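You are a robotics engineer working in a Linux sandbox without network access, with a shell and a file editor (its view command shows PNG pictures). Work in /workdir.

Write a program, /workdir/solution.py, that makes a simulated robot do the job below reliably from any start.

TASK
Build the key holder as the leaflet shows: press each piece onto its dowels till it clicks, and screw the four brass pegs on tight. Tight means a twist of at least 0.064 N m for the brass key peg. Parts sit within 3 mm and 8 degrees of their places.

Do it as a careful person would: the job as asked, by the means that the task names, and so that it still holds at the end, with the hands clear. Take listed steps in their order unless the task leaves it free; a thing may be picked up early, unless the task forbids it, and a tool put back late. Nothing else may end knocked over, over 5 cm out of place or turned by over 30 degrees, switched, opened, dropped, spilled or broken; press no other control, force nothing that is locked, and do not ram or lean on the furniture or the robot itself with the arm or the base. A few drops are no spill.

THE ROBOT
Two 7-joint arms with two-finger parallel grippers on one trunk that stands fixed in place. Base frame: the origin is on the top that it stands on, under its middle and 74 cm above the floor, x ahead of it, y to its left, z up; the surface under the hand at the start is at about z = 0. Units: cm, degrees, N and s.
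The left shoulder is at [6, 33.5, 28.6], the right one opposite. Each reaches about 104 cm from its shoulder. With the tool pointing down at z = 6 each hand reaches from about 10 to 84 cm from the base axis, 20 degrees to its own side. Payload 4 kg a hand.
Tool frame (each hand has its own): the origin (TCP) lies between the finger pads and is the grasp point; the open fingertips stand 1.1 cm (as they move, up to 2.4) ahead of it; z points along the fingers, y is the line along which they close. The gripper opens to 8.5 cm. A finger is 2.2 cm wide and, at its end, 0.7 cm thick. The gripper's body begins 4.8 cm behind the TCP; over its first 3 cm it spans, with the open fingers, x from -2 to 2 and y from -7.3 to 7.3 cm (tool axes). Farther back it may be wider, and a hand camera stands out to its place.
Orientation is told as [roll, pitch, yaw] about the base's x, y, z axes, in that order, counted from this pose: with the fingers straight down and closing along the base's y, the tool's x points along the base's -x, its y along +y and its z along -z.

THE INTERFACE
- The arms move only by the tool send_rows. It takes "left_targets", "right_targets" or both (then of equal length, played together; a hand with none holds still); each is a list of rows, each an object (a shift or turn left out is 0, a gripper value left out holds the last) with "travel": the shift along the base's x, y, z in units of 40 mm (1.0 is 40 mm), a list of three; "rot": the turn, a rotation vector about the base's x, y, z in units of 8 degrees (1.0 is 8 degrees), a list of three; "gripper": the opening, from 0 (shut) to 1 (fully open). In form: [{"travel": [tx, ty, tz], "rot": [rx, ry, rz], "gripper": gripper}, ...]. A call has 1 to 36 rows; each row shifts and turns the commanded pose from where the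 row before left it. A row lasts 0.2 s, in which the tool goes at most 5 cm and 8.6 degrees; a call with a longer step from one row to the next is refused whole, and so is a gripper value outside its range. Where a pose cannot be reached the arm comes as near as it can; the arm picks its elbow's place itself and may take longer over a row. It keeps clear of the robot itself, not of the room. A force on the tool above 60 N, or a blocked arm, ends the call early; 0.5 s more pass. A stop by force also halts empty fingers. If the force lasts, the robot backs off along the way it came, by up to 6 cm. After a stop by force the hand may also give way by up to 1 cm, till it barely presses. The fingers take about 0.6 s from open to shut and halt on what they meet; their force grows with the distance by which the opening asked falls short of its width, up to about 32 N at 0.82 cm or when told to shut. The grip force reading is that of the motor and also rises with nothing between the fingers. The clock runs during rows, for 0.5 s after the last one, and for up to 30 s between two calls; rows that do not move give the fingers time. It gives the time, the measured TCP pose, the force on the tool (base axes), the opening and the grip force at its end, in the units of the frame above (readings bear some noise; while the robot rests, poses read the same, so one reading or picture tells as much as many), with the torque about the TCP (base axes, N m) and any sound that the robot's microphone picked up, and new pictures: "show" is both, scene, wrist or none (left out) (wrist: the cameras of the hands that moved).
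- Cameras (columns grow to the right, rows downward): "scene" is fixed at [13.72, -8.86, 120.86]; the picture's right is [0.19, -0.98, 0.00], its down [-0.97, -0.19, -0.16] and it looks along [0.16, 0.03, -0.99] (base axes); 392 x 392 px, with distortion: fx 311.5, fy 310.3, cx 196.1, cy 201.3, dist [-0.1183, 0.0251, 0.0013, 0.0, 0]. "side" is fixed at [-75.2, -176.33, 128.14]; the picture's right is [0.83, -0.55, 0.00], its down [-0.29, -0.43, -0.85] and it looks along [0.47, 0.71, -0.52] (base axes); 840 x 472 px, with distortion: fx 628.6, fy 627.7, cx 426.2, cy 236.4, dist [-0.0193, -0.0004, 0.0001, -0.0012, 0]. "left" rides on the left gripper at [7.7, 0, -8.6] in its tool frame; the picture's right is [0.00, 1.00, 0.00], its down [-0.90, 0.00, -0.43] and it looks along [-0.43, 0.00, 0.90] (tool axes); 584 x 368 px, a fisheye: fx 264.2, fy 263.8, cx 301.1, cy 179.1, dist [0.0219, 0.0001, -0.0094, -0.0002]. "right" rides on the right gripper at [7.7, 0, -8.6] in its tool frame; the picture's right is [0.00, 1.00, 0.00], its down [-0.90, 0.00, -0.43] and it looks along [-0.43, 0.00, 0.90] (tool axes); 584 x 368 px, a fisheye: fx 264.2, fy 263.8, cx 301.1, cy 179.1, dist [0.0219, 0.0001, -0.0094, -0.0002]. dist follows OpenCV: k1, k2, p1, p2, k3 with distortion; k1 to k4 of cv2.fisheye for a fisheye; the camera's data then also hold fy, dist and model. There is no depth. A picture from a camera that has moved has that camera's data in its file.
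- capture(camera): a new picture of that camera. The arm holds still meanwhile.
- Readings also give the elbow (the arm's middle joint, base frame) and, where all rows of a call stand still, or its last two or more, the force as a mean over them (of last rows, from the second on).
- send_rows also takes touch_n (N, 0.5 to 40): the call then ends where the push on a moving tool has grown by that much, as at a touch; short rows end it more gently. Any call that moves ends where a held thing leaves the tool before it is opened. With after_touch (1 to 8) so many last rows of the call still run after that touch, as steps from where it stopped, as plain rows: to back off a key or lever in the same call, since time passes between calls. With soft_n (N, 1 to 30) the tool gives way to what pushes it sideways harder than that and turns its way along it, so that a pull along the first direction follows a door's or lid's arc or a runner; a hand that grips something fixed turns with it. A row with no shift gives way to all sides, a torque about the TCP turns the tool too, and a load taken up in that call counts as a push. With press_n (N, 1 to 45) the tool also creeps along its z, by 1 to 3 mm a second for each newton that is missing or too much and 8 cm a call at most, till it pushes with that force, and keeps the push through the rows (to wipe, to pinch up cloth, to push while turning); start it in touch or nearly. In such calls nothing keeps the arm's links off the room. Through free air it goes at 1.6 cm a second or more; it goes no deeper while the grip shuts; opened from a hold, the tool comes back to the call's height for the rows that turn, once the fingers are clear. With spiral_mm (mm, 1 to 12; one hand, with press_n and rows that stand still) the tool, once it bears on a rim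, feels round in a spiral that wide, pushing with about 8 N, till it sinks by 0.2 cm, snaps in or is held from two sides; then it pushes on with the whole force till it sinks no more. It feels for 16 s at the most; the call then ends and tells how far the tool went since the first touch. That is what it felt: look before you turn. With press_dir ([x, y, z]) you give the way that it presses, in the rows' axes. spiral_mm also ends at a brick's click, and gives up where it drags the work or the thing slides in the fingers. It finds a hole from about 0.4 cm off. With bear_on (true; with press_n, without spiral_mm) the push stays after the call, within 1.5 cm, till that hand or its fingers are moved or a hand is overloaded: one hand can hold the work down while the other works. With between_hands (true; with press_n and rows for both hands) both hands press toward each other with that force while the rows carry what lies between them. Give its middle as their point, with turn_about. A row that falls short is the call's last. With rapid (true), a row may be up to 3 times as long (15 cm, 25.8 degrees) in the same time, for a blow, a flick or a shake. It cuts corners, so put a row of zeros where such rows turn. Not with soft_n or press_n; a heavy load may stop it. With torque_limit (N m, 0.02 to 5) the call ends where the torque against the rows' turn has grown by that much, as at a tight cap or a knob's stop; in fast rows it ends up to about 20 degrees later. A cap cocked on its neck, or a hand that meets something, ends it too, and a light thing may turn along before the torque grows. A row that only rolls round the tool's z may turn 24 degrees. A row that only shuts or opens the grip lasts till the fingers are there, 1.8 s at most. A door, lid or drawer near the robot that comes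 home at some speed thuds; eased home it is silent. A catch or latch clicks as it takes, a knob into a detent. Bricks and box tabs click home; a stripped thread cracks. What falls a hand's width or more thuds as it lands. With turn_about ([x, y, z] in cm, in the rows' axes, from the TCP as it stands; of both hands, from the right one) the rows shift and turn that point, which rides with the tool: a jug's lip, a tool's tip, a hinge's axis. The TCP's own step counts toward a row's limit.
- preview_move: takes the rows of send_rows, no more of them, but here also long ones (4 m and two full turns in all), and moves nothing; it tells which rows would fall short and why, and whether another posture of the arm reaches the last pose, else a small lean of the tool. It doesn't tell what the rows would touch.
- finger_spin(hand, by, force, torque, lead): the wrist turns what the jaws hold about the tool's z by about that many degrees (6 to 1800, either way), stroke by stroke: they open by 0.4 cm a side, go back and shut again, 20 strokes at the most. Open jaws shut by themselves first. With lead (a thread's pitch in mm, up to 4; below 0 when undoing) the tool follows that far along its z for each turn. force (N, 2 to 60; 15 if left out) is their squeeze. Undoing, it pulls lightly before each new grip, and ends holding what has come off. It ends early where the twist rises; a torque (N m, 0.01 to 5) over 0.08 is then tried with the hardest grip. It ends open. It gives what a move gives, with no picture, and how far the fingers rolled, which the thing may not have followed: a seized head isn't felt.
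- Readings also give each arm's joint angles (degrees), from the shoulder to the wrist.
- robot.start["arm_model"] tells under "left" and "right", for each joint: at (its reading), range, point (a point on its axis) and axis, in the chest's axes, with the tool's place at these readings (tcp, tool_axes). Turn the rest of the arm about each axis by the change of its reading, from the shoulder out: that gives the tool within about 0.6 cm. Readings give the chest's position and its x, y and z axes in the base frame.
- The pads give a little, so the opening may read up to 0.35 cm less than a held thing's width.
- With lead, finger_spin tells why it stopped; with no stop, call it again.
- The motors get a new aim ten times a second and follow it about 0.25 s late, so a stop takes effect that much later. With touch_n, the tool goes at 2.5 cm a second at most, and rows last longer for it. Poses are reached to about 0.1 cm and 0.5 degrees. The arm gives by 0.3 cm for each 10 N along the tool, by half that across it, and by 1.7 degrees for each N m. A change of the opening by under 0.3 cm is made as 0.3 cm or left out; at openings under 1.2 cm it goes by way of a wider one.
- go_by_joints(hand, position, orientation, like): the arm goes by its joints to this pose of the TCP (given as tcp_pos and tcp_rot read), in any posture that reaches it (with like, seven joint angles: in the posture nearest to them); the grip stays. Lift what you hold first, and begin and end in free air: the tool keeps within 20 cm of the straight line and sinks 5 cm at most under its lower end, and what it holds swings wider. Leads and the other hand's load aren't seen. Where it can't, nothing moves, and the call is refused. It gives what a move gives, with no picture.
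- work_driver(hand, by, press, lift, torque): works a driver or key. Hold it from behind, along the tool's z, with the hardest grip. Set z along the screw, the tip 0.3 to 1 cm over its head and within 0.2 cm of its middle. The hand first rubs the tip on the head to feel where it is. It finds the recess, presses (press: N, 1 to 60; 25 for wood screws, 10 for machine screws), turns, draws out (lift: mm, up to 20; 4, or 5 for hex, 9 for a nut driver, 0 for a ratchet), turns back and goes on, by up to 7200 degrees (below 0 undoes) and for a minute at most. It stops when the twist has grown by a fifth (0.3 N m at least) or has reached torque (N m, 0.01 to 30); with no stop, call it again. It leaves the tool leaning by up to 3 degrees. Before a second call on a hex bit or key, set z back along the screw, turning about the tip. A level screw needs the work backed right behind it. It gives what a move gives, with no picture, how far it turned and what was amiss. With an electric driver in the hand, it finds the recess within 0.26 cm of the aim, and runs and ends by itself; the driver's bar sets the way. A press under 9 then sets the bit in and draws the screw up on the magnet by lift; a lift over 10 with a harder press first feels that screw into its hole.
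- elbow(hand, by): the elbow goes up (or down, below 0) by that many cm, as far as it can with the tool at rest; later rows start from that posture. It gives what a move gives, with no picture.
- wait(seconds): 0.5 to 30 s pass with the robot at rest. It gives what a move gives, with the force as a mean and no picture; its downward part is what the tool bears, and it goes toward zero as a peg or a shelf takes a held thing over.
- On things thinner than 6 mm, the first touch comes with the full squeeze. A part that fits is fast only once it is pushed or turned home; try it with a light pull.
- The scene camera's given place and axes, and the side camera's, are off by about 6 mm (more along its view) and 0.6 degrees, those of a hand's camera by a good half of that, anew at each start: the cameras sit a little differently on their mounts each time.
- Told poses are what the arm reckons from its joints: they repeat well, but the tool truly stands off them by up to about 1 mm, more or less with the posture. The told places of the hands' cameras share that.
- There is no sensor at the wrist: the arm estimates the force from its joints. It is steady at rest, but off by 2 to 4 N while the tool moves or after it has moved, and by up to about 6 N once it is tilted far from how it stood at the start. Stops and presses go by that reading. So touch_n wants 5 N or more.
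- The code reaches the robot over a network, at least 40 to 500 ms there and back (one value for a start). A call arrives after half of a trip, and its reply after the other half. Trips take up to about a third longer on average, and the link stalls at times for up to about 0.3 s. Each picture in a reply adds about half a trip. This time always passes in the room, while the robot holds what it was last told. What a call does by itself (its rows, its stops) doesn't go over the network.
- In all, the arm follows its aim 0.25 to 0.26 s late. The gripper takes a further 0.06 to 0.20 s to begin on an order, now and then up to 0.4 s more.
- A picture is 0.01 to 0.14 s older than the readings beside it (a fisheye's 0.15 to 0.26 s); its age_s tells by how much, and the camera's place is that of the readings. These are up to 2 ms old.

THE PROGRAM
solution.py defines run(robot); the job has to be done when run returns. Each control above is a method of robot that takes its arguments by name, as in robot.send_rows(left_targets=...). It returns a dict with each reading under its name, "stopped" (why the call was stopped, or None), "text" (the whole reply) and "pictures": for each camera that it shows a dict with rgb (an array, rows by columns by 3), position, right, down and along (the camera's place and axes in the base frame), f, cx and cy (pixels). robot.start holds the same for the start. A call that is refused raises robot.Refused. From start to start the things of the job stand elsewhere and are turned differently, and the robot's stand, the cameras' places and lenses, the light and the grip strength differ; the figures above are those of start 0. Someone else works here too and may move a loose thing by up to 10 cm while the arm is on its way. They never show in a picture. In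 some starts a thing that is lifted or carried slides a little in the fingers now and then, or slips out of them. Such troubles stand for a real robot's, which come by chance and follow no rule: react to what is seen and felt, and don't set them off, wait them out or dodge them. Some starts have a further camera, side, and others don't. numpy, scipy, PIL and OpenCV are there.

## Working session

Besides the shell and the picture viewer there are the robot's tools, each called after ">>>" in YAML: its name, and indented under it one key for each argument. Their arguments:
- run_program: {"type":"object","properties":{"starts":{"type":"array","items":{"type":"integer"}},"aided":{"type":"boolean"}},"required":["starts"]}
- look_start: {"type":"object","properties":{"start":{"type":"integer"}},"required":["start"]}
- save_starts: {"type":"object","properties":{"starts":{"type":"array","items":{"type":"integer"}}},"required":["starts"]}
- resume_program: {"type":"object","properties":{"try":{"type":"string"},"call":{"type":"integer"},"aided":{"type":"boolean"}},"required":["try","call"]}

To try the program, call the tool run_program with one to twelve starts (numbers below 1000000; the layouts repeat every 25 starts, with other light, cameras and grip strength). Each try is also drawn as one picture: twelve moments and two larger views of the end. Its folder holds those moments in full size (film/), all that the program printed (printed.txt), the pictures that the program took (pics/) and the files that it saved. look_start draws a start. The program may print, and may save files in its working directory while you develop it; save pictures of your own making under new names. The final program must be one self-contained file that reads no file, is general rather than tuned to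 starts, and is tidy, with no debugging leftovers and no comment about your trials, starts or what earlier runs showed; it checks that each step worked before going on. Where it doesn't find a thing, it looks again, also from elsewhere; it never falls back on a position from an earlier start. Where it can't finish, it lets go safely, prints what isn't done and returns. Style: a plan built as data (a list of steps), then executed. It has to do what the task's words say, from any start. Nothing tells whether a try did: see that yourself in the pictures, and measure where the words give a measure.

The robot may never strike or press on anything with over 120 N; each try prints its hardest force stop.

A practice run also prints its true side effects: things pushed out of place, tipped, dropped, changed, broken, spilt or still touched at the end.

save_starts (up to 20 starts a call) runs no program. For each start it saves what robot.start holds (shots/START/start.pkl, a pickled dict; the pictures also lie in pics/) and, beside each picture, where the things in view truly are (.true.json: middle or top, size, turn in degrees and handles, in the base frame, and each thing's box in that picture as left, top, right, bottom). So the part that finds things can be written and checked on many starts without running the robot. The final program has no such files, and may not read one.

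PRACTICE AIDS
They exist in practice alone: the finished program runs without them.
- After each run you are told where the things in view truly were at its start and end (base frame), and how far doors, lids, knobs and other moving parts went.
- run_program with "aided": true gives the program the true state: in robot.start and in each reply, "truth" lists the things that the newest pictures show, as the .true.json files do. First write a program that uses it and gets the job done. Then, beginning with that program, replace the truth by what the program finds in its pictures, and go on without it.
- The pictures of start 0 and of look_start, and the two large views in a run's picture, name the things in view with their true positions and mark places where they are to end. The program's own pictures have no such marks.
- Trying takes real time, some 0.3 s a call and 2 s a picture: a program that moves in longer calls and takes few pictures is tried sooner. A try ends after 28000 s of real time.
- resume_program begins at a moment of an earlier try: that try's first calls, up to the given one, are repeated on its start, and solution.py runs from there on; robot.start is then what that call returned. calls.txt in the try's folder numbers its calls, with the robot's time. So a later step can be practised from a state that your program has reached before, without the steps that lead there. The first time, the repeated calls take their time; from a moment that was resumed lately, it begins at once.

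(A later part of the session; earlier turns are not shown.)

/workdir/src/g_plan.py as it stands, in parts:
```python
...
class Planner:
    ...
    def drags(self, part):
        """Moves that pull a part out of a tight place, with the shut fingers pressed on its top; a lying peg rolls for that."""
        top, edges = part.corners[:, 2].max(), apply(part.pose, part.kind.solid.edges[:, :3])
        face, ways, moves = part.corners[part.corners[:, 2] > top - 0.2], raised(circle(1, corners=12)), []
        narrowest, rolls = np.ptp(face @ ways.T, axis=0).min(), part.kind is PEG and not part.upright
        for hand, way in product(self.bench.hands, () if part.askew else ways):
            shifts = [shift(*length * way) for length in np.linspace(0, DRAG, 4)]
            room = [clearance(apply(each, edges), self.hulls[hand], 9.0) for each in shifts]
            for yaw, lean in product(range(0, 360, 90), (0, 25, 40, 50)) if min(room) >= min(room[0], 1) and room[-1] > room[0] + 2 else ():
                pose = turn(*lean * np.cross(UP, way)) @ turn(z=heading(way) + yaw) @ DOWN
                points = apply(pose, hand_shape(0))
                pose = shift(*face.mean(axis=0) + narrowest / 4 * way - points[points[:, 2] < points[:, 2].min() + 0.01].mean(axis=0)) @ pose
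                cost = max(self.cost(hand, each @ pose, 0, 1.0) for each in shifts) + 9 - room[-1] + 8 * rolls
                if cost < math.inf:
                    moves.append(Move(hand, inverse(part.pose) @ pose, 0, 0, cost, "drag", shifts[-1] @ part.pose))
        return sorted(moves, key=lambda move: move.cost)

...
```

```bash
cd /workdir; cat src/e_room.py src/ee_parts.py
```

```text
# ---------------------------------------------------------------------------------------------
# Finding the big things by their colours. A colour is a tint of View.tints and its tolerance.
# ---------------------------------------------------------------------------------------------

GREY = ((0, 0, 0), (0.45, 0.07, 0.07))
WOOD = ((0.2, 0.19, 0.36), (0.45, 0.08, 0.14))
PAPER = ((0.6, 0.04, 0.05), (0.4, 0.1, 0.12))

LEAFLET_SIZE, LEAFLET_LEAN, LEAFLET_DEPTH = (42.0, 29.7), 64.0, 20.0


def likeness(tints, colour):
    return 1 / (1 + (((tints - colour[0]) / colour[1]) ** 2).sum(axis=-1) ** 3)


def along_outline(outline, margin, count):
    """Points spread along a convex outline, this far outside of it."""
    sides = np.roll(outline, -1, axis=0) - outline
    shares = (np.arange(count) + 0.5) / count
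    return np.concatenate([corner + shares[:, None] * side + margin * unit(side[::-1] * (1, -1))
                           for corner, side in zip(outline, sides)])


def raised(points, z=0.0):
    return np.c_[points, np.full(len(points), z)]


def match_colour(views, colour, inside, outside, frame, places, steps):
    """The pose at which the inside points have the colour and the others have not, and how clearly.

    places are the x, y and turn in the frame to begin with, and steps their spacing.
    """
    maps = [np.dstack([view.free * likeness(view.tints, colour), view.free]).astype(np.float32) for view in views]
    points = np.r_[inside, outside]
    weights = np.r_[np.full(len(inside), 1 / len(inside)), np.full(len(outside), -1 / len(outside))]

    def scores(batch):
        flat = (points[:, 0] + 1j * points[:, 1]) * np.exp(1j * np.radians(batch[:, 2:])) + batch[:, :1] + 1j * batch[:, 1:2]
        world = apply(frame, np.dstack([flat.real, flat.imag, np.broadcast_to(points[:, 2], flat.shape)]))
        seen = sum(sample(image, view.project(world)) for view, image in zip(views, maps))
        return (seen[..., 0] + 0.003) / (seen[..., 1] + 0.01) @ weights

    steps = np.array(steps, float)
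    for keep in (12, 6, 3, 1, 1):
        values = np.concatenate([scores(batch) for batch in np.array_split(places, len(places) // 2000 + 1)])
        best = places[np.argsort(-values)[:keep]]
        steps /= 2
        places = (best[:, None] + grid(*[[-2, -1, 0, 1, 2] if step else [0] for step in steps]) * steps).reshape(-1, 3)
    x, y, angle = best[0]
    return frame @ shift(x, y) @ turn(z=angle), values.max()


def find_board(views, near=None):
    inside = raised(np.r_[along_outline(BOARD.outline, -0.7, 6), along_outline(BOARD.outline, -2.5, 4)], BOARD_TOP)
    outside = raised(np.r_[along_outline(BOARD.outline, 0.7, 6), along_outline(BOARD.outline, 2.5, 4)], BOARD_TOP)
    if near is None:
        return match_colour(views, WOOD, inside, outside, np.eye(4), grid(range(6, 70, 4), range(-48, 49, 4), range(0, 360, 15)), (4, 4, 15))
    return match_colour(views, WOOD, inside, outside, near, grid(range(-4, 5, 2), range(-4, 5, 2), range(-8, 9, 4)), (2, 2, 4))


def find_leaflet(views, board):
    """The pose of the middle of the leaflet's lower edge; it stands facing the board."""
    face = rectangle(*LEAFLET_SIZE, 0, LEAFLET_SIZE[1] / 2)
    inside, outside = (apply(turn(x=LEAFLET_LEAN), raised(np.r_[along_outline(face, 0.6 * side, 8), along_outline(face, 1.8 * side, 5)]))
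                       for side in (-1, 1))
    return match_colour(views, PAPER, inside, outside, board, grid(range(-45, 46, 3), range(21, 52, 2), range(-24, 25, 6)), (3, 2, 6))


def find_table(views, board):
    """The lower and upper corner of the table top in the board's frame."""
    xs, ys = np.arange(-90, 90.1, 1.0), np.arange(-60, 75.1, 1.0)
    world = apply(board, raised(grid(xs, ys)))
    votes = []
    for view in views:
        pixels = view.project(world)
        tints = sample(view.tints, pixels.reshape(len(xs), len(ys), 2))
        coloured = np.linalg.norm(tints[..., 1:], axis=2) > 0.25
        votes.append(view.shows(pixels).reshape(coloured.shape) * (likeness(tints, GREY) - coloured))
    votes = np.sign(np.round(np.sum(votes, axis=0)))

    def end(places, profile, side):
        """Where something else is seen, but not far beyond where the table is."""
        beyond = side * places > 20
        surely, perhaps = (np.cumsum(profile[beyond][::side] + bias).argmax() for bias in (-0.01, 0.01))
        return places[beyond][::side][min(perhaps, surely + 8)]

    low, high = np.array([-50, -20]), np.array([50, 40])
    for _ in range(2):
        across = votes[:, (ys > low[1]) & (ys < high[1])].mean(axis=1)
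        along = votes[(xs > low[0]) & (xs < high[0])].mean(axis=0)
        low, high = (np.array([end(xs, across, side), end(ys, along, side)]) for side in (-1, 1))
    return low, high


# ---------------------------------------------------------------------------------------------
# Finding the parts
# ---------------------------------------------------------------------------------------------

SURE = 0.45
WIDE = (3.5, 2.5, 2.0, 1.5, 1.0, 0.8)
FAINT = (MORTAR, SIEVE)             # their colour is nearly the table's
WARM = np.array([-0.1, 0.06, 0.1])  # how the board's light tints what lies on it


@dataclass(eq=False)
class Part:
    kind: Kind
    pose: np.ndarray
    score: float = 1.0
    step: Step = None               # where it has been fitted
    fallen: bool = False            # whether it may be any way up

    @property
    def corners(self):
        return apply(self.pose, self.kind.solid.corners)

    @property
    def place(self):
        """Its pose without its tilt."""
        return shift(*self.pose[:3, 3]) @ turn(z=heading(self.pose[:3, 0]))

    @property
    def upright(self):
        return self.settled.pose[2, 2] > 0.9

    @property
    def settled(self):
        """The part as it would rest on the table, on the side that is most nearly down."""
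        axis = np.abs(self.pose[2, :3]).argmax()
        pose = levelled(self.pose, np.eye(3)[axis] * np.sign(self.pose[2, axis]))
        return Part(self.kind, shift(z=-apply(pose, self.kind.solid.corners)[:, 2].min()) @ pose)

    @property
    def askew(self):
        """Whether it lies on something or leans against it."""
        miss = difference(self.pose, self.settled.pose)
        return abs(miss[2]) > 0.4 or np.linalg.norm(miss[3:]) > 5

    def overlaps(self, other):
        return any(b.kind.solid.contains(apply(inverse(b.pose) @ a.pose, 0.7 * a.kind.solid.skin)).any()
                   for a, b in ((self, other), (other, self)))


def surest(parts):
    return max(parts, key=lambda part: part.score)


def colour_of(kind, slack=1.0, fallen=False):
    tints = np.array([kind.tint, kind.bare or kind.tint, kind.tint + WARM] if fallen else [kind.tint])
    spread = 0.07 + 0.25 * math.hypot(*kind.tint[1:])
    return (tints.min(axis=0) + tints.max(axis=0)) / 2, slack * (1.3 if fallen else 1) * np.array([0.65, spread, spread]) + np.ptp(tints, axis=0) / 2


def grown(mask, pixels):
    return cv2.dilate(mask.astype(np.uint8), cv2.getStructuringElement(cv2.MORPH_ELLIPSE, (2 * pixels + 1,) * 2)) > 0


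def stands_out(tints):
    return (np.linalg.norm(tints[..., 1:], axis=-1) > 0.11) | (tints[..., 0] < -0.7)


def rate(view, kind, fit, mask, fallen=False):
    """The part that a match shows, and how sure that is: by its edges, by its colour, and by that colour's end at its outline."""
    inside, colour = view.silhouette(kind.solid, fit.pose), colour_of(kind, fallen=fallen)
    if not (inside & view.free).any():
        return Part(kind, fit.pose, 0.0, fallen=fallen)
    margin, tint = math.ceil(0.4 * view.scale(fit.pose[:3, 3])), view.tints[inside & view.free].mean(axis=0)
    around = view.tints[grown(inside, 2 * margin + 1) & ~grown(inside, margin + 1) & (view.free if fallen else mask)]
    runs_on = (stands_out(around) * likeness(around, (tint, (0.4, 0.08, 0.08)) if fallen else colour)).sum() / (len(around) + 30)
    whole = min(1.0, fit.seen / (0.7 if kind in LONG else 0.8))
    return Part(kind, fit.pose, fit.support * whole * likeness(tint, colour) * (1 - runs_on), fallen=fallen)


def polished(view, kind, pose, slack, axes=np.eye(3), windows=WIDE):
    """The match of a part near this pose. The ends of a long bar count for little in that, so they are sought as well."""
    bodies = [(kind.solid, np.eye(4))]
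    fit = refine(view, bodies, pose, slack, axes, windows=windows)
    return refine(view, bodies, lengthwise(view, kind.solid, fit.pose), slack, axes, windows=WIDE) if kind in LONG else fit


def fit_part(view, kind, place, reach, mask, least=0.12):
    """The best match of a loose part within reach of a place, in any way that it can rest.

    A bar is taken to lie about along the place's x.
    """
    scale = view.scale(place[:3, 3])
    step = min(12, 320 / (kind.solid.size.max() * scale))
    guesses = []
    for rest, period in kind.rests:
        for angle in step * np.arange(-4, 5) if kind in BARS else np.arange(0, period or 1, step):
            pose = shift(z=-place[2, 3]) @ place @ turn(z=angle) @ rest
            pixels, score = best_shift(view, [(kind.solid, pose)], math.ceil(reach * scale))
            guesses.append((score, shifted_in_picture(view, pose, pixels)))
    guesses.sort(key=lambda guess: -guess[0])
    fits = [polished(view, kind, pose, (0.4, 0.4, 0, 0, 0, 6)) for score, pose in guesses[:8] if score > max(least, 0.7 * guesses[0][0])]
    return surest([Part(kind, place, 0.0), *(rate(view, kind, fit, mask) for fit in fits)])


def attitudes(kind, yaw):
    """Turns that bring a part into any attitude, in groups of like ones. The longest bars stay about level and near this yaw."""
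    if kind in LONG:
        return [[turn(z=yaw + by) @ turn(y=pitch) @ turn(x=roll) for by, pitch in grid(range(-39, 40, 3), range(-12, 13, 4))]
                for roll in range(0, 180, 30)]
    period = 0 if kind.round else kind.period
    groups = [(tilt, np.arange(0, period or 1, 45 if tilt % 180 else 360)) for tilt in (0, 15, 32, 60, 120, 148, 165, 180)]
    groups += [(90, [roll]) for roll in np.arange(0, period or 1, 22.5)]
    return [[turn(z=yaw + by) @ turn(y=tilt) @ turn(z=roll) for roll in rolls for by in range(0, 360 if tilt % 180 else period or 1, 12)]
            for tilt, rolls in groups]


def unrest(kind, pose, ground):
    """By how much a part in this pose sinks into the table or the ground's hulls, or lacks support on some side."""
    points = apply(pose, kind.surface)
    heights = np.min([points[:, 2], *(hull.gaps(points) for hull in ground)], axis=0)
    sides = (points - pose[:3, 3])[:, :2] @ unit(np.r_[pose[:2, :3].T, -pose[:2, :3].T]).T > -0.3
    return max(-heights.min(), np.where(sides, heights[:, None], math.inf).min(axis=0).max())


def landed(view, kind, pose, ground, slack):
    """The pose moved along the line of sight, by about the slack, so that the part comes to rest."""
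    ray = view.eye - pose[:3, 3]
    ground = [hull for hull, gap in zip(ground, gaps(apply(pose, kind.surface), ground, 2 * slack)) if gap < 2 * slack]
    poses = [(share, shift(*share * slack * ray / ray[2]) @ pose) for share in np.linspace(-2, 3, 31)]
    return min(poses, key=lambda entry: entry[0] ** 2 + (unrest(kind, entry[1], ground) / 0.15) ** 2)[1]


def rough_matches(view, kind, near, reach):
    """Poses within reach of this one, in attitudes of all sorts, that roughly match a part's edges and colour."""
    scale, middle = 5.0, np.r_[near[:2, 3], min(near[2, 3], 2.5)]
    small, pixels = view.from_above(middle, scale, reach + kind.solid.size.max() / 2 + 3), math.ceil(reach * scale)
    coloured = view.free * likeness(cv2.GaussianBlur(view.tints, (0, 0), 0.4 * view.scale(middle)), colour_of(kind, 1.25, True))
    weights = cv2.getRectSubPix(sample(0.2 + coloured.astype(np.float32), small.source), (2 * pixels + 1,) * 2, small.project(middle))
    leaders, others = [], []
    for group in attitudes(kind, heading(near[:3, 0])):
        guesses = []
        for attitude in group:
            moved, score = best_shift(small, [(kind.solid, shift(*middle) @ attitude)], pixels, weights)
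            guesses.append((score, shift(*middle + (*moved * (1, -1) / scale, 0)) @ attitude))
        guesses.sort(key=lambda guess: -guess[0])
        leaders, others = leaders + guesses[:2], others + guesses[2:]
    return small, [pose for _, pose in leaders + sorted(others, key=lambda guess: -guess[0])[:12]]


def fit_fallen(view, kind, near, reach, mask, ground):
    """The best match of a part within reach of a pose, where it may be any way up and lie on the ground's hulls."""
    small, guesses = rough_matches(view, kind, near, reach)
    merits = {}

    def weigh(pose, slack):
        part = rate(view, kind, polished(view, kind, pose, slack), mask, True)
        square = np.abs(part.pose[2, :3]).max() > 0.99
        merits[part] = part.score + 0.07 * square - 0.35 * np.clip(unrest(kind, part.pose, ground) - 0.2, 0, 2)

    def pursue(pose, depth):
        pose = landed(view, kind, pose, ground, depth)
        rough = refine(small, [(kind.solid, np.eye(4))], pose, (0.6, 0.6, 0.8, 12, 12, 8), windows=(2.0, 1.5, 1.5, 1.0))
        weigh(rough.pose, (0.3, 0.3, 0.6, 6, 6, 4))

    def leaders():
        return sorted(merits, key=merits.get)[-2:]

    for guess, depth in product(guesses, (0.1, 1.5) if kind in BARS else (1.5,)):
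        pursue(guess, depth)
    for part, roll in product(leaders(), range(-60, 61, 20) if kind in BARS else ()):
        pursue(part.pose @ turn(x=roll), 1.0)
    score = surest(leaders()).score
    for part in leaders():
        for pose in (part.pose, shift(z=part.pose[2, 3] - part.settled.pose[2, 3]) @ part.settled.pose):
            weigh(landed(view, kind, pose, ground, 0.6), (0.2, 0.2, 0, 0, 0, 4))
    return replace(leaders()[-1], score=score)


def detect(view, kind, mask):
    """The loose parts of this kind that the picture may show within the mask."""
    smooth = cv2.GaussianBlur(view.tints, (0, 0), 1.5)
    coloured = mask & view.free & (likeness(smooth, colour_of(kind, 1.25)) > 0.5)
    if kind in FAINT:
        rough = cv2.cornerMinEigenVal(np.ascontiguousarray(smooth[..., 0]), 21) > 1e-3
        plain = ~grown(np.linalg.norm(smooth[..., 1:], axis=2) > 0.2, 10)
        cells = np.round(view.on_level(view.pixels[coloured & rough & plain], 1.5)[:, :2] / 4) * 4
        parts = [fit_part(view, kind, shift(*cell), 2.5, mask, 0.22) for cell, count in zip(*np.unique(cells, axis=0, return_counts=True))
                 if count > 1.2 * view.scale(np.r_[cell, 0]) ** 2]
        return [part for part in parts if part.score > SURE + 0.1]
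    found = []
    coloured &= stands_out(smooth)
    for _ in range(3 if kind is PEG else 1):
        new = [part for patch in patches(coloured) for part in [fit_patch(view, kind, patch, mask)] if part and part.score > SURE]
        found += new
        for part in new:
            coloured &= ~grown(view.silhouette(kind.solid, part.pose), 3)
    return found


def missing(kind, parts):
    """How many parts of this kind the kit holds besides these."""
    return sum(step.kind is kind for step in PLAN) - sum(part.kind is kind for part in parts)


def choose(sightings, known=()):
    """The surest sightings that together with the known parts make up no more than the kit."""
    chosen = list(known)
    for part in sorted(sightings, key=lambda part: -part.score - 0.008 * part.kind.solid.size.max()):
        if missing(part.kind, chosen) and not any(part.overlaps(other) for other in chosen):
            chosen.append(part)
    return chosen


def patches(mask):
    mask = cv2.morphologyEx(mask.astype(np.uint8), cv2.MORPH_OPEN, np.ones((3, 3)))
    count, labels, stats, _ = cv2.connectedComponentsWithStats(cv2.morphologyEx(mask, cv2.MORPH_CLOSE, np.ones((7, 7))))
    return [np.argwhere(labels == label)[:, ::-1].astype(float) for label in range(1, count) if stats[label, 4] > 25]


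def fit_patch(view, kind, pixels, mask):
    """The best match of a part with a patch of its colour."""
    points = view.on_level(pixels, min(kind.height, 3) * 0.7)[:, :2]
    (x, y), sides, angle = cv2.minAreaRect(points.astype(np.float32))
    size = kind.solid.size.max()
    area = len(pixels) / view.scale(np.array([x, y, 0])) ** 2
    if not 0.45 * size < max(sides) < 1.6 * size + 6 or area < 0.2 * size * kind.solid.size.min():
        return None
    place = shift(x, y) @ turn(z=angle if sides[0] > sides[1] else angle + 90)
    return fit_part(view, kind, place, np.clip(1.2 + abs(max(sides) - size) / 2, 0, 4), mask)


def refit(view, part, axes):
    """The best match of a held part that may have slid or tipped between the fingers."""
    fits = []
    for tilt in (0, -6, 6, -14, 14):
        pose = nudged(part.pose, np.array([0, 0, 0, 0, tilt, 0]), axes)
        pixels, _ = best_shift(view, [(part.kind.solid, pose)], math.ceil(view.scale(pose[:3, 3])))
        fits.append(polished(view, part.kind, shifted_in_picture(view, pose, pixels), (0.5, 0.2, 0.5, 1, 6, 2), axes, (4, *WIDE)))
    return max(fits, key=lambda fit: fit.support * fit.seen)
```

```bash
cd /workdir; sed -i 's/; a lying peg rolls for that\."""/; they suit a rolling part badly."""/' src/g_plan.py; dev/build.sh src/[a-y]*.py; grep -n "suit a rolling" solution.py; cp -r src src_v23; cp solution.py /workdir/dev/final_v23.py
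```

```text
2344 /workdir/solution.py
1793:        """Moves that pull a part out of a tight place, with the shut fingers pressed on its top; they suit a rolling part badly."""
```

>>> run_program:
  starts: [3000,3001,3002,3003,3004,3005,3006,3007,3008,3009,3010,3011]

```text
start 3000: the program ran to its end; ended at 1944 s after 861 calls; force stops 0; side effects: none; picture: runs/044_start3000/film.png
truly, at the start (base frame, cm): miniature ledge middle [34.5, 15.8, 1.6], turned 18.0 degrees; miniature roof middle [35.5, -24.0, 2.0], turned -14.0 degrees; miniature shelf middle [56.2, 27.1, 0.7], turned 70.0 degrees; miniature stove middle [42.2, 26.1, 1.1], turned -71.0 degrees; miniature pot middle [16.2, 46.9, 1.0], turned 63.0 degrees; miniature mortar middle [19.3, 39.7, 1.1], turned 178.0 degrees; miniature pestle middle [25.0, 26.9, 0.9], turned -87.0 degrees; miniature door middle [46.0, 41.2, 0.8], turned 64.0 degrees; miniature window middle [29.5, -60.2, 0.8], turned -172.0 degrees; miniature water jar middle [59.4, -36.6, 1.0], turned 161.0 degrees; miniature cheese middle [17.6, -38.4, 0.9], turned 162.0 degrees; miniature sieve middle [46.3, -36.6, 0.8], turned -116.0 degrees; brass key peg middle [36.7, -39.7, 1.0], turned 125.0 degrees; brass key peg middle [45.0, -50.5, 1.0], turned 40.0 degrees; brass key peg middle [23.8, -33.5, 1.0], turned -179.0 degrees; brass key peg middle [31.4, -46.4, 1.0], turned -170.0 degrees
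truly, at the end (base frame, cm): miniature ledge middle [25.4, -4.0, 2.8], turned 90.0 degrees; miniature roof middle [42.2, -4.0, 3.2], turned -90.0 degrees; miniature shelf middle [34.6, 3.2, 2.5], turned -89.0 degrees; miniature stove middle [28.1, 3.8, 2.3], turned -90.0 degrees; miniature pot middle [31.4, 3.8, 2.2], turned -90.0 degrees; miniature mortar middle [28.4, -4.2, 2.3], turned -91.0 degrees; miniature pestle middle [33.7, -4.2, 2.1], turned -91.0 degrees; miniature door middle [30.4, -12.4, 2.0], turned -90.0 degrees; miniature window middle [39.0, -12.4, 2.0], turned -90.0 degrees; miniature water jar middle [37.3, 0.8, 2.2], turned -90.0 degrees; miniature cheese middle [36.7, 5.8, 2.1], turned -168.0 degrees; miniature sieve middle [39.2, -5.4, 2.0], turned -86.0 degrees; brass key peg middle [21.2, -1.0, 2.9], turned -130.0 degrees; brass key peg middle [21.2, -13.0, 2.9], turned 141.0 degrees; brass key peg middle [21.2, 5.0, 2.9], turned -128.0 degrees; brass key peg middle [21.2, -7.0, 2.9], turned -117.0 degrees
Trying again, as the window slipped out of the fingers.
Trying again, as the door slipped out of the fingers.
Trying again, as the brass peg slipped out of the fingers.
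Trying again, as the fingers did not get the brass peg as meant.
The brass peg is not where it was.
Trying again, as the brass peg slipped out of the fingers.
Trying again, as the brass peg slipped out of the fingers.
Trying again, as the roof slipped out of the fingers.
The key holder is built.

start 3001: the program ran to its end; ended at 2138 s after 865 calls; force stops 0; side effects: none; picture: runs/044_start3001/film.png
truly, at the start (base frame, cm): miniature ledge middle [26.6, 17.9, 1.6], turned 2.0 degrees; miniature roof middle [35.5, -19.0, 2.0], turned -14.0 degrees; miniature shelf middle [26.6, 25.0, 0.7], turned -159.0 degrees; miniature stove middle [23.0, 37.6, 1.1], turned -55.0 degrees; miniature pot middle [15.2, 38.5, 1.0], turned -124.0 degrees; miniature mortar middle [61.3, 29.3, 1.1], turned 58.0 degrees; miniature pestle middle [46.4, 34.8, 0.9], turned -133.0 degrees; miniature door middle [39.3, 25.7, 0.8], turned -160.0 degrees; miniature window middle [25.5, -43.1, 0.8], turned -41.0 degrees; miniature water jar middle [29.6, -51.3, 1.0], turned -146.0 degrees; miniature cheese middle [43.2, -36.8, 0.9], turned 172.0 degrees; miniature sieve middle [62.9, -30.3, 0.8], turned -137.0 degrees; brass key peg middle [36.5, -35.8, 1.0], turned -157.0 degrees; brass key peg middle [14.0, -18.5, 1.0], turned -93.0 degrees; brass key peg middle [44.8, -46.4, 1.0], turned 14.0 degrees; brass key peg middle [34.5, -41.1, 1.0], turned 83.0 degrees
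truly, at the end (base frame, cm): miniature ledge middle [25.5, 0.9, 2.8], turned -90.0 degrees; miniature roof middle [42.3, 0.9, 3.2], turned 90.0 degrees; miniature shelf middle [34.7, 8.1, 2.5], turned 90.0 degrees; miniature stove middle [28.2, 8.7, 2.3], turned -90.0 degrees; miniature pot middle [31.5, 8.7, 2.2], turned -90.0 degrees; miniature mortar middle [28.5, 0.7, 2.3], turned -90.0 degrees; miniature pestle middle [33.7, 0.7, 2.1], turned -89.0 degrees; miniature door middle [30.5, -7.5, 2.0], turned 90.0 degrees; miniature window middle [39.1, -7.5, 2.0], turned 90.0 degrees; miniature water jar middle [37.4, 5.7, 2.2], turned -89.0 degrees; miniature cheese middle [36.8, 10.7, 2.1], turned 171.0 degrees; miniature sieve middle [39.3, -0.5, 2.0], turned 0.0 degrees; brass key peg middle [21.3, 3.9, 2.9], turned -99.0 degrees; brass key peg middle [21.3, 9.9, 2.9], turned -101.0 degrees; brass key peg middle [21.3, -8.1, 2.9], turned -140.0 degrees; brass key peg middle [21.3, -2.1, 2.9], turned 117.0 degrees
Trying again, as the window slipped out of the fingers.
Trying again, as the window slipped out of the fingers.
Trying again, as the brass peg slipped out of the fingers.
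The roof is not where it was.
Trying again, as the shelf slipped out of the fingers.
The key holder is built.

start 3002: the program ran to its end; ended at 1903 s after 824 calls; force stops 0; side effects: none; picture: runs/044_start3002/film.png
truly, at the start (base frame, cm): miniature ledge middle [45.4, 21.8, 1.6], turned -31.0 degrees; miniature roof middle [35.5, -19.0, 2.0], turned -14.0 degrees; miniature shelf middle [21.8, 38.6, 0.7], turned 121.0 degrees; miniature stove middle [36.5, 51.1, 1.1], turned 33.0 degrees; miniature pot middle [30.9, 38.7, 1.0], turned 16.0 degrees; miniature mortar middle [62.4, 37.5, 1.1], turned -68.0 degrees; miniature pestle middle [22.0, 17.6, 0.9], turned -129.0 degrees; miniature door middle [66.4, 24.9, 0.8], turned 97.0 degrees; miniature window middle [35.2, -37.2, 0.8], turned -61.0 degrees; miniature water jar middle [26.3, -38.0, 1.0], turned -109.0 degrees; miniature cheese middle [44.6, -39.5, 0.9], turned 8.0 degrees; miniature sieve middle [27.8, -50.3, 0.8], turned -141.0 degrees; brass key peg middle [15.3, -34.2, 1.0], turned -140.0 degrees; brass key peg middle [47.4, -29.1, 1.0], turned -170.0 degrees; brass key peg middle [24.6, -29.2, 1.0], turned -176.0 degrees; brass key peg middle [32.4, -29.9, 1.0], turned -153.0 degrees
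truly, at the end (base frame, cm): miniature ledge middle [25.5, 1.0, 2.8], turned -90.0 degrees; miniature roof middle [42.3, 1.0, 3.2], turned 90.0 degrees; miniature shelf middle [34.7, 8.2, 2.5], turned 90.0 degrees; miniature stove middle [28.2, 8.8, 2.3], turned -90.0 degrees; miniature pot middle [31.5, 8.8, 2.2], turned -91.0 degrees; miniature mortar middle [28.5, 0.8, 2.3], turned -90.0 degrees; miniature pestle middle [33.7, 0.8, 2.1], turned -90.0 degrees; miniature door middle [30.5, -7.4, 2.0], turned 90.0 degrees; miniature window middle [39.1, -7.4, 2.0], turned -90.0 degrees; miniature water jar middle [37.4, 5.8, 2.2], turned -92.0 degrees; miniature cheese middle [36.8, 10.8, 2.1], turned 11.0 degrees; miniature sieve middle [39.3, -0.4, 2.0], turned -91.0 degrees; brass key peg middle [21.3, -2.1, 2.9], turned -89.0 degrees; brass key peg middle [21.3, -8.1, 2.9], turned 35.0 degrees; brass key peg middle [21.3, 9.9, 2.9], turned -99.0 degrees; brass key peg middle [21.3, 3.9, 2.9], turned -116.0 degrees
Trying again, as the window slipped out of the fingers.
Trying again, as the brass peg slipped out of the fingers.
Trying again, as the pot slipped out of the fingers.
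The key holder is built.

start 3003: the program ran to its end; ended at 1865 s after 839 calls; force stops 0; side effects: none; picture: runs/044_start3003/film.png
truly, at the start (base frame, cm): miniature ledge middle [41.2, 27.5, 1.6], turned -1.0 degrees; miniature roof middle [35.5, -14.0, 2.0], turned -13.0 degrees; miniature shelf middle [19.3, 31.7, 0.7], turned -10.0 degrees; miniature stove middle [17.2, 53.1, 1.1], turned 150.0 degrees; miniature pot middle [28.7, 36.7, 1.0], turned -146.0 degrees; miniature mortar middle [52.1, 45.0, 1.1], turned 83.0 degrees; miniature pestle middle [39.1, 46.5, 0.9], turned 97.0 degrees; miniature door middle [18.3, 42.7, 0.8], turned 17.0 degrees; miniature window middle [30.3, -25.9, 0.8], turned 129.0 degrees; miniature water jar middle [53.6, -42.0, 1.0], turned -126.0 degrees; miniature cheese middle [11.4, -25.2, 0.9], turned 156.0 degrees; miniature sieve middle [14.2, -33.3, 0.8], turned 162.0 degrees; brass key peg middle [43.9, -29.2, 1.0], turned 160.0 degrees; brass key peg middle [28.1, -35.3, 1.0], turned -143.0 degrees; brass key peg middle [35.9, -33.4, 1.0], turned -147.0 degrees; brass key peg middle [47.6, -39.5, 1.0], turned 22.0 degrees
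truly, at the end (base frame, cm): miniature ledge middle [25.5, 6.0, 2.8], turned -90.0 degrees; miniature roof middle [42.3, 6.1, 3.2], turned 90.0 degrees; miniature shelf middle [34.7, 13.3, 2.5], turned -90.0 degrees; miniature stove middle [28.2, 13.8, 2.3], turned -90.0 degrees; miniature pot middle [31.5, 13.9, 2.2], turned -90.0 degrees; miniature mortar middle [28.5, 5.8, 2.3], turned -90.0 degrees; miniature pestle middle [33.7, 5.9, 2.1], turned 90.0 degrees; miniature door middle [30.5, -2.4, 2.0], turned 90.0 degrees; miniature window middle [39.1, -2.3, 2.0], turned 90.0 degrees; miniature water jar middle [37.4, 10.9, 2.2], turned -89.0 degrees; miniature cheese middle [36.8, 15.9, 2.1], turned 117.0 degrees; miniature sieve middle [39.3, 4.7, 2.0], turned -89.0 degrees; brass key peg middle [21.3, 15.0, 2.9], turned 3.0 degrees; brass key peg middle [21.3, 9.0, 2.9], turned -104.0 degrees; brass key peg middle [21.3, 3.0, 2.9], turned -102.0 degrees; brass key peg middle [21.3, -3.0, 2.9], turned -99.0 degrees
Looking from elsewhere: the left hand finds no free way.
Trying again, as the door slipped out of the fingers.
Trying again, as the brass peg slipped out of the fingers.
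Trying again, as the brass peg slipped out of the fingers.
The key holder is built.

start 3004: the program ran to its end; ended at 1580 s after 727 calls; force stops 0; side effects: none; picture: runs/044_start3004/film.png
truly, at the start (base frame, cm): miniature ledge middle [37.0, 25.0, 1.6], turned -17.0 degrees; miniature roof middle [35.5, -14.0, 2.0], turned -14.0 degrees; miniature shelf middle [21.5, 35.7, 0.7], turned -12.0 degrees; miniature stove middle [21.3, 48.9, 1.1], turned 8.0 degrees; miniature pot middle [43.7, 36.9, 1.0], turned -140.0 degrees; miniature mortar middle [57.9, 33.4, 1.1], turned -161.0 degrees; miniature pestle middle [57.1, 40.8, 0.9], turned -92.0 degrees; miniature door middle [36.4, 45.6, 0.8], turned 149.0 degrees; miniature window middle [23.5, -34.4, 0.8], turned -47.0 degrees; miniature water jar middle [19.9, -26.0, 1.0], turned -30.0 degrees; miniature cheese middle [46.5, -39.7, 0.9], turned 118.0 degrees; miniature sieve middle [40.9, -37.6, 0.8], turned 2.0 degrees; brass key peg middle [21.6, -47.4, 1.0], turned -39.0 degrees; brass key peg middle [33.8, -44.0, 1.0], turned -127.0 degrees; brass key peg middle [27.5, -24.6, 1.0], turned -90.0 degrees; brass key peg middle [51.0, -44.1, 1.0], turned 1.0 degrees
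truly, at the end (base frame, cm): miniature ledge middle [25.5, 6.0, 2.8], turned -90.0 degrees; miniature roof middle [42.3, 5.9, 3.2], turned 90.0 degrees; miniature shelf middle [34.8, 13.1, 2.5], turned -91.0 degrees; miniature stove middle [28.3, 13.8, 2.3], turned -90.0 degrees; miniature pot middle [31.6, 13.7, 2.2], turned -91.0 degrees; miniature mortar middle [28.5, 5.8, 2.3], turned -90.0 degrees; miniature pestle middle [33.7, 5.7, 2.1], turned -89.0 degrees; miniature door middle [30.5, -2.4, 2.0], turned 90.0 degrees; miniature window middle [39.1, -2.5, 2.0], turned 90.0 degrees; miniature water jar middle [37.4, 10.7, 2.2], turned -90.0 degrees; miniature cheese middle [36.9, 15.7, 2.1], turned 125.0 degrees; miniature sieve middle [39.3, 4.5, 2.0], turned 90.0 degrees; brass key peg middle [21.3, 3.0, 2.9], turned -97.0 degrees; brass key peg middle [21.3, 9.0, 2.9], turned -116.0 degrees; brass key peg middle [21.4, 15.0, 2.9], turned -98.0 degrees; brass key peg middle [21.3, -3.0, 2.9], turned -154.0 degrees
Looking from elsewhere: the left hand finds no free way.
The key holder is built.

start 3005: the program ran to its end; ended at 1974 s after 777 calls; force stops 0; side effects: none; picture: runs/044_start3005/film.png
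truly, at the start (base frame, cm): miniature ledge middle [42.5, 40.4, 1.6], turned -4.0 degrees; miniature roof middle [35.5, 1.0, 2.0], turned -14.0 degrees; miniature shelf middle [12.7, 53.3, 0.7], turned 112.0 degrees; miniature stove middle [30.0, 50.4, 1.1], turned -112.0 degrees; miniature pot middle [37.4, 65.1, 1.0], turned 103.0 degrees; miniature mortar middle [50.4, 57.1, 1.1], turned -121.0 degrees; miniature pestle middle [20.1, 71.6, 0.9], turned 39.0 degrees; miniature door middle [39.6, 50.2, 0.8], turned -75.0 degrees; miniature window middle [14.6, -2.2, 0.8], turned 38.0 degrees; miniature water jar middle [25.2, -10.5, 1.0], turned 150.0 degrees; miniature cheese middle [52.9, -2.6, 0.9], turned 145.0 degrees; miniature sieve middle [44.5, -9.6, 0.8], turned -95.0 degrees; brass key peg middle [55.6, -16.0, 1.0], turned 107.0 degrees; brass key peg middle [33.9, -19.6, 1.0], turned 1.0 degrees; brass key peg middle [34.6, -28.2, 1.0], turned -7.0 degrees; brass key peg middle [42.3, -20.8, 1.0], turned 83.0 degrees
truly, at the end (base frame, cm): miniature ledge middle [25.6, 21.0, 2.8], turned -90.0 degrees; miniature roof middle [42.4, 20.9, 3.2], turned -90.0 degrees; miniature shelf middle [34.8, 28.1, 2.5], turned 90.0 degrees; miniature stove middle [28.3, 28.8, 2.3], turned -90.0 degrees; miniature pot middle [31.6, 28.8, 2.2], turned -90.0 degrees; miniature mortar middle [28.6, 20.8, 2.3], turned -91.0 degrees; miniature pestle middle [33.8, 20.7, 2.1], turned -91.0 degrees; miniature door middle [30.5, 12.6, 2.0], turned -90.0 degrees; miniature window middle [39.1, 12.5, 2.0], turned 90.0 degrees; miniature water jar middle [37.5, 25.7, 2.2], turned -90.0 degrees; miniature cheese middle [36.9, 30.7, 2.1], turned -169.0 degrees; miniature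 sieve middle [39.4, 19.5, 2.0], turned -90.0 degrees; brass key peg middle [21.3, 12.0, 2.9], turned -118.0 degrees; brass key peg middle [21.4, 30.0, 2.9], turned 178.0 degrees; brass key peg middle [21.3, 18.0, 2.9], turned -141.0 degrees; brass key peg middle [21.4, 24.0, 2.9], turned -117.0 degrees
Looking from elsewhere: the left hand finds no free way.
Trying again, as the window does not sit in the fingers as it was taken.
Trying again, as the window does not sit in the fingers as it was taken.
Trying again, as the brass peg does not sit in the fingers as it was taken.
The key holder is built.

start 3006: the program ran to its end; ended at 1880 s after 821 calls; force stops 0; side effects: none; picture: runs/044_start3006/film.png
truly, at the start (base frame, cm): miniature ledge middle [35.6, 24.0, 1.6], turned -3.0 degrees; miniature roof middle [35.5, -14.0, 2.0], turned -14.0 degrees; miniature shelf middle [51.7, 44.0, 0.7], turned 95.0 degrees; miniature stove middle [23.8, 35.9, 1.1], turned 112.0 degrees; miniature pot middle [41.0, 28.6, 1.0], turned 10.0 degrees; miniature mortar middle [24.2, 46.7, 1.1], turned 131.0 degrees; miniature pestle middle [49.9, 54.0, 0.9], turned 107.0 degrees; miniature door middle [37.5, 38.7, 0.8], turned 137.0 degrees; miniature window middle [29.1, -27.1, 0.8], turned -3.0 degrees; miniature water jar middle [27.6, -40.5, 1.0], turned 169.0 degrees; miniature cheese middle [21.3, -46.5, 0.9], turned -106.0 degrees; miniature sieve middle [40.3, -32.2, 0.8], turned 142.0 degrees; brass key peg middle [46.9, -28.1, 1.0], turned -33.0 degrees; brass key peg middle [58.6, -30.7, 1.0], turned -166.0 degrees; brass key peg middle [45.3, -38.7, 1.0], turned -156.0 degrees; brass key peg middle [14.8, -26.0, 1.0], turned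 118.0 degrees
truly, at the end (base frame, cm): miniature ledge middle [25.5, 6.0, 2.8], turned -90.0 degrees; miniature roof middle [42.3, 6.0, 3.2], turned 90.0 degrees; miniature shelf middle [34.7, 13.2, 2.5], turned -90.0 degrees; miniature stove middle [28.2, 13.8, 2.3], turned -90.0 degrees; miniature pot middle [31.5, 13.8, 2.2], turned -90.0 degrees; miniature mortar middle [28.5, 5.8, 2.3], turned -89.0 degrees; miniature pestle middle [33.7, 5.8, 2.1], turned 91.0 degrees; miniature door middle [30.5, -2.4, 2.0], turned 90.0 degrees; miniature window middle [39.1, -2.4, 2.0], turned 90.0 degrees; miniature water jar middle [37.4, 10.8, 2.2], turned -90.0 degrees; miniature cheese middle [36.8, 15.8, 2.1], turned -72.0 degrees; miniature sieve middle [39.3, 4.6, 2.0], turned -180.0 degrees; brass key peg middle [21.3, 15.0, 2.9], turned -96.0 degrees; brass key peg middle [21.3, -3.0, 2.9], turned -135.0 degrees; brass key peg middle [21.3, 3.0, 2.9], turned -119.0 degrees; brass key peg middle [21.3, 9.0, 2.9], turned -83.0 degrees
Looking from elsewhere: the left hand finds no free way.
Looking from elsewhere: the left hand finds no free way.
Looking from elsewhere: the left hand finds no free way.
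Trying again, as the right hand finds no free way.
The key holder is built.

start 3007: the program ran to its end; ended at 1987 s after 824 calls; force stops 0; side effects: none; picture: runs/044_start3007/film.png
truly, at the start (base frame, cm): miniature ledge middle [28.3, 42.2, 0.7], turned -3.0 degrees; miniature roof middle [35.5, 1.0, 2.0], turned -14.0 degrees; miniature shelf middle [16.7, 48.9, 0.7], turned 178.0 degrees; miniature stove middle [32.9, 66.9, 1.1], turned -64.0 degrees; miniature pot middle [46.1, 40.3, 1.0], turned 169.0 degrees; miniature mortar middle [58.8, 50.6, 1.1], turned -88.0 degrees; miniature pestle middle [13.4, 61.8, 0.9], turned -74.0 degrees; miniature door middle [47.2, 71.2, 0.8], turned -96.0 degrees; miniature window middle [13.2, -16.2, 0.8], turned -108.0 degrees; miniature water jar middle [32.1, -17.5, 1.0], turned 158.0 degrees; miniature cheese middle [37.4, -22.7, 0.9], turned -113.0 degrees; miniature sieve middle [53.5, -28.1, 0.8], turned -99.0 degrees; brass key peg middle [45.1, -21.5, 1.0], turned -39.0 degrees; brass key peg middle [49.7, -14.7, 1.0], turned 37.0 degrees; brass key peg middle [12.1, -1.7, 1.0], turned 38.0 degrees; brass key peg middle [37.7, -28.9, 1.0], turned 114.0 degrees
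truly, at the end (base frame, cm): miniature ledge middle [25.5, 21.0, 2.8], turned 90.0 degrees; miniature roof middle [42.3, 20.9, 3.2], turned -90.0 degrees; miniature shelf middle [34.8, 28.2, 2.5], turned 90.0 degrees; miniature stove middle [28.3, 28.8, 2.3], turned -90.0 degrees; miniature pot middle [31.6, 28.8, 2.2], turned -91.0 degrees; miniature mortar middle [28.5, 20.8, 2.3], turned -89.0 degrees; miniature pestle middle [33.7, 20.8, 2.1], turned -89.0 degrees; miniature door middle [30.5, 12.6, 2.0], turned -90.0 degrees; miniature window middle [39.1, 12.5, 2.0], turned -91.0 degrees; miniature water jar middle [37.5, 25.8, 2.2], turned -91.0 degrees; miniature cheese middle [36.9, 30.8, 2.1], turned -52.0 degrees; miniature sieve middle [39.3, 19.5, 2.0], turned 89.0 degrees; brass key peg middle [21.3, 18.0, 2.9], turned -132.0 degrees; brass key peg middle [21.4, 24.0, 2.9], turned -57.0 degrees; brass key peg middle [21.4, 30.0, 2.9], turned -95.0 degrees; brass key peg middle [21.3, 12.0, 2.9], turned 165.0 degrees
Looking from elsewhere: the left hand finds no free way.
The brass peg is not where it was.
Trying again, as the sieve slipped out of the fingers.
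The key holder is built.

start 3008: the program ran to its end; ended at 1752 s after 733 calls; force stops 0; side effects: none; picture: runs/044_start3008/film.png
truly, at the start (base frame, cm): miniature ledge middle [24.9, 14.0, 0.7], turned 170.0 degrees; miniature roof middle [35.5, -29.0, 2.0], turned -14.0 degrees; miniature shelf middle [56.1, 39.1, 0.7], turned 168.0 degrees; miniature stove middle [43.1, 10.7, 1.1], turned 14.0 degrees; miniature pot middle [18.8, 33.4, 1.0], turned -122.0 degrees; miniature mortar middle [28.7, 27.2, 1.1], turned -63.0 degrees; miniature pestle middle [31.6, 42.8, 0.9], turned -81.0 degrees; miniature door middle [43.5, 26.7, 0.8], turned -2.0 degrees; miniature window middle [60.9, -43.8, 0.8], turned -12.0 degrees; miniature water jar middle [46.6, -43.0, 1.0], turned 136.0 degrees; miniature cheese middle [56.8, -38.3, 0.9], turned -87.0 degrees; miniature sieve middle [40.5, -56.0, 0.8], turned 37.0 degrees; brass key peg middle [38.2, -39.2, 1.0], turned 95.0 degrees; brass key peg middle [13.4, -48.1, 1.0], turned -101.0 degrees; brass key peg middle [21.8, -44.4, 1.0], turned 104.0 degrees; brass key peg middle [13.8, -54.4, 1.0], turned -48.0 degrees
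truly, at the end (base frame, cm): miniature ledge middle [25.5, -9.0, 2.8], turned 90.0 degrees; miniature roof middle [42.3, -9.0, 3.2], turned 90.0 degrees; miniature shelf middle [34.7, -1.8, 2.5], turned 90.0 degrees; miniature stove middle [28.2, -1.2, 2.3], turned -90.0 degrees; miniature pot middle [31.5, -1.2, 2.2], turned -90.0 degrees; miniature mortar middle [28.5, -9.2, 2.3], turned -90.0 degrees; miniature pestle middle [33.7, -9.2, 2.1], turned -90.0 degrees; miniature door middle [30.5, -17.4, 2.0], turned -90.0 degrees; miniature window middle [39.1, -17.4, 2.0], turned 90.0 degrees; miniature water jar middle [37.4, -4.2, 2.2], turned -89.0 degrees; miniature cheese middle [36.8, 0.8, 2.1], turned -89.0 degrees; miniature sieve middle [39.3, -10.4, 2.0], turned 90.0 degrees; brass key peg middle [21.3, 0.0, 2.9], turned -132.0 degrees; brass key peg middle [21.3, -12.0, 2.9], turned -94.0 degrees; brass key peg middle [21.3, -6.0, 2.9], turned -118.0 degrees; brass key peg middle [21.3, -18.0, 2.9], turned -108.0 degrees
Looking from elsewhere: the right hand finds no free way.
Trying again, as the fingers met something by the door.
The door is not where it was.
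The key holder is built.

start 3009: the program ran to its end; ended at 1705 s after 723 calls; force stops 0; side effects: none; picture: runs/044_start3009/film.png
truly, at the start (base frame, cm): miniature ledge middle [34.3, 21.8, 1.6], turned -1.0 degrees; miniature roof middle [35.5, -19.0, 2.0], turned -14.0 degrees; miniature shelf middle [47.1, 44.4, 0.7], turned -111.0 degrees; miniature stove middle [15.5, 24.8, 1.1], turned 140.0 degrees; miniature pot middle [18.9, 37.9, 1.0], turned -160.0 degrees; miniature mortar middle [34.2, 41.4, 1.1], turned 28.0 degrees; miniature pestle middle [34.5, 26.9, 0.9], turned -143.0 degrees; miniature door middle [50.7, 31.5, 0.8], turned -16.0 degrees; miniature window middle [17.4, -33.5, 0.8], turned -156.0 degrees; miniature water jar middle [47.5, -29.7, 1.0], turned 161.0 degrees; miniature cheese middle [31.6, -37.5, 0.9], turned -93.0 degrees; miniature sieve middle [16.2, -52.6, 0.8], turned 106.0 degrees; brass key peg middle [36.6, -36.5, 1.0], turned 110.0 degrees; brass key peg middle [42.9, -36.6, 1.0], turned -1.0 degrees; brass key peg middle [56.9, -25.3, 1.0], turned 10.0 degrees; brass key peg middle [27.4, -43.3, 1.0], turned 111.0 degrees
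truly, at the end (base frame, cm): miniature ledge middle [25.5, 1.0, 2.8], turned 90.0 degrees; miniature roof middle [42.3, 0.9, 3.2], turned 90.0 degrees; miniature shelf middle [34.8, 8.1, 2.5], turned 90.0 degrees; miniature stove middle [28.3, 8.8, 2.3], turned -91.0 degrees; miniature pot middle [31.6, 8.7, 2.2], turned -91.0 degrees; miniature mortar middle [28.5, 0.8, 2.3], turned -90.0 degrees; miniature pestle middle [33.7, 0.7, 2.1], turned -89.0 degrees; miniature door middle [30.5, -7.4, 2.0], turned -90.0 degrees; miniature window middle [39.1, -7.5, 2.0], turned -90.0 degrees; miniature water jar middle [37.5, 5.7, 2.2], turned -90.0 degrees; miniature cheese middle [36.9, 10.7, 2.1], turned -88.0 degrees; miniature sieve middle [39.3, -0.5, 2.0], turned -180.0 degrees; brass key peg middle [21.4, 10.0, 2.9], turned -120.0 degrees; brass key peg middle [21.3, 4.0, 2.9], turned -125.0 degrees; brass key peg middle [21.3, -8.0, 2.9], turned -150.0 degrees; brass key peg middle [21.3, -2.0, 2.9], turned -135.0 degrees
The key holder is built.

start 3010: the program ran to its end; ended at 2493 s after 918 calls; force stops 0; side effects: none; picture: runs/044_start3010/film.png
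truly, at the start (base frame, cm): miniature ledge middle [56.7, 32.8, 1.6], turned -72.0 degrees; miniature roof middle [25.8, 3.9, 2.0], turned -58.0 degrees; miniature shelf middle [71.1, 57.4, 0.7], turned -171.0 degrees; miniature stove middle [70.5, 37.2, 1.1], turned 80.0 degrees; miniature pot middle [60.8, 50.1, 1.0], turned -20.0 degrees; miniature mortar middle [48.6, 52.3, 1.1], turned 36.0 degrees; miniature pestle middle [76.1, 49.2, 0.9], turned 162.0 degrees; miniature door middle [59.9, 63.2, 0.8], turned 44.0 degrees; miniature window middle [1.4, 12.9, 0.8], turned 159.0 degrees; miniature water jar middle [13.7, -0.6, 1.0], turned -15.0 degrees; miniature cheese middle [11.1, -10.8, 0.9], turned -15.0 degrees; miniature sieve middle [16.7, -19.5, 0.8], turned 103.0 degrees; brass key peg middle [19.9, -14.3, 1.0], turned -77.0 degrees; brass key peg middle [38.8, -12.7, 1.0], turned 96.0 degrees; brass key peg middle [-7.9, 6.6, 1.0], turned -130.0 degrees; brass key peg middle [4.2, -9.4, 1.0], turned -169.0 degrees
truly, at the end (base frame, cm): miniature ledge middle [32.9, 25.1, 2.8], turned 45.0 degrees; miniature roof middle [44.8, 13.2, 3.2], turned 45.0 degrees; miniature shelf middle [44.5, 23.7, 2.5], turned -135.0 degrees; miniature stove middle [40.4, 28.7, 2.3], turned -135.0 degrees; miniature pot middle [42.7, 26.4, 2.2], turned -135.0 degrees; miniature mortar middle [34.9, 22.9, 2.3], turned -135.0 degrees; miniature pestle middle [38.6, 19.2, 2.1], turned -134.0 degrees; miniature door middle [30.5, 15.7, 2.0], turned 45.0 degrees; miniature window middle [36.6, 9.6, 2.0], turned -135.0 degrees; miniature water jar middle [44.7, 20.1, 2.2], turned -136.0 degrees; miniature cheese middle [47.8, 24.0, 2.1], turned 43.0 degrees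; miniature sieve middle [41.7, 14.4, 2.0], turned 134.0 degrees; brass key peg middle [32.1, 30.2, 2.9], turned 37.0 degrees; brass key peg middle [36.3, 34.4, 2.9], turned 167.0 degrees; brass key peg middle [27.8, 26.0, 2.9], turned -139.0 degrees; brass key peg middle [23.6, 21.8, 2.9], turned -97.0 degrees
Trying again, as the fingers did not get the brass peg as meant.
The brass peg is not where it was.
Trying again, as the left hand finds no free way.
Trying again, as the shelf does not find its dowels.
The key holder is built.

start 3011: the program ran to its end; ended at 1608 s after 704 calls; force stops 0; side effects: none; picture: runs/044_start3011/film.png
truly, at the start (base frame, cm): miniature ledge middle [35.7, 25.3, 1.6], turned -2.0 degrees; miniature roof middle [35.5, -19.0, 2.0], turned -14.0 degrees; miniature shelf middle [24.9, 55.7, 0.7], turned -142.0 degrees; miniature stove middle [53.3, 28.2, 1.1], turned 62.0 degrees; miniature pot middle [22.3, 34.0, 1.0], turned -96.0 degrees; miniature mortar middle [15.8, 30.1, 1.1], turned -124.0 degrees; miniature pestle middle [48.8, 37.3, 0.9], turned -84.0 degrees; miniature door middle [43.1, 49.3, 0.8], turned -65.0 degrees; miniature window middle [37.2, -55.7, 0.8], turned -158.0 degrees; miniature water jar middle [16.6, -26.5, 1.0], turned -8.0 degrees; miniature cheese middle [40.4, -34.5, 0.9], turned 20.0 degrees; miniature sieve middle [16.0, -45.3, 0.8], turned -180.0 degrees; brass key peg middle [48.3, -37.2, 1.0], turned 21.0 degrees; brass key peg middle [43.0, -44.9, 1.0], turned 142.0 degrees; brass key peg middle [37.8, -44.9, 1.0], turned -77.0 degrees; brass key peg middle [32.4, -36.0, 1.0], turned 159.0 degrees
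truly, at the end (base frame, cm): miniature ledge middle [25.5, 1.0, 2.8], turned -90.0 degrees; miniature roof middle [42.3, 1.0, 3.2], turned 90.0 degrees; miniature shelf middle [34.8, 8.2, 2.5], turned 90.0 degrees; miniature stove middle [28.3, 8.8, 2.3], turned -91.0 degrees; miniature pot middle [31.6, 8.8, 2.2], turned -89.0 degrees; miniature mortar middle [28.5, 0.8, 2.3], turned -90.0 degrees; miniature pestle middle [33.7, 0.8, 2.1], turned -90.0 degrees; miniature door middle [30.5, -7.4, 2.0], turned -90.0 degrees; miniature window middle [39.1, -7.4, 2.0], turned -90.0 degrees; miniature water jar middle [37.5, 5.8, 2.2], turned -91.0 degrees; miniature cheese middle [36.9, 10.8, 2.1], turned 31.0 degrees; miniature sieve middle [39.3, -0.4, 2.0], turned -92.0 degrees; brass key peg middle [21.4, 4.0, 2.9], turned -157.0 degrees; brass key peg middle [21.3, -8.0, 2.9], turned -118.0 degrees; brass key peg middle [21.3, -2.0, 2.9], turned -135.0 degrees; brass key peg middle [21.4, 10.0, 2.9], turned -118.0 degrees
The key holder is built.
```

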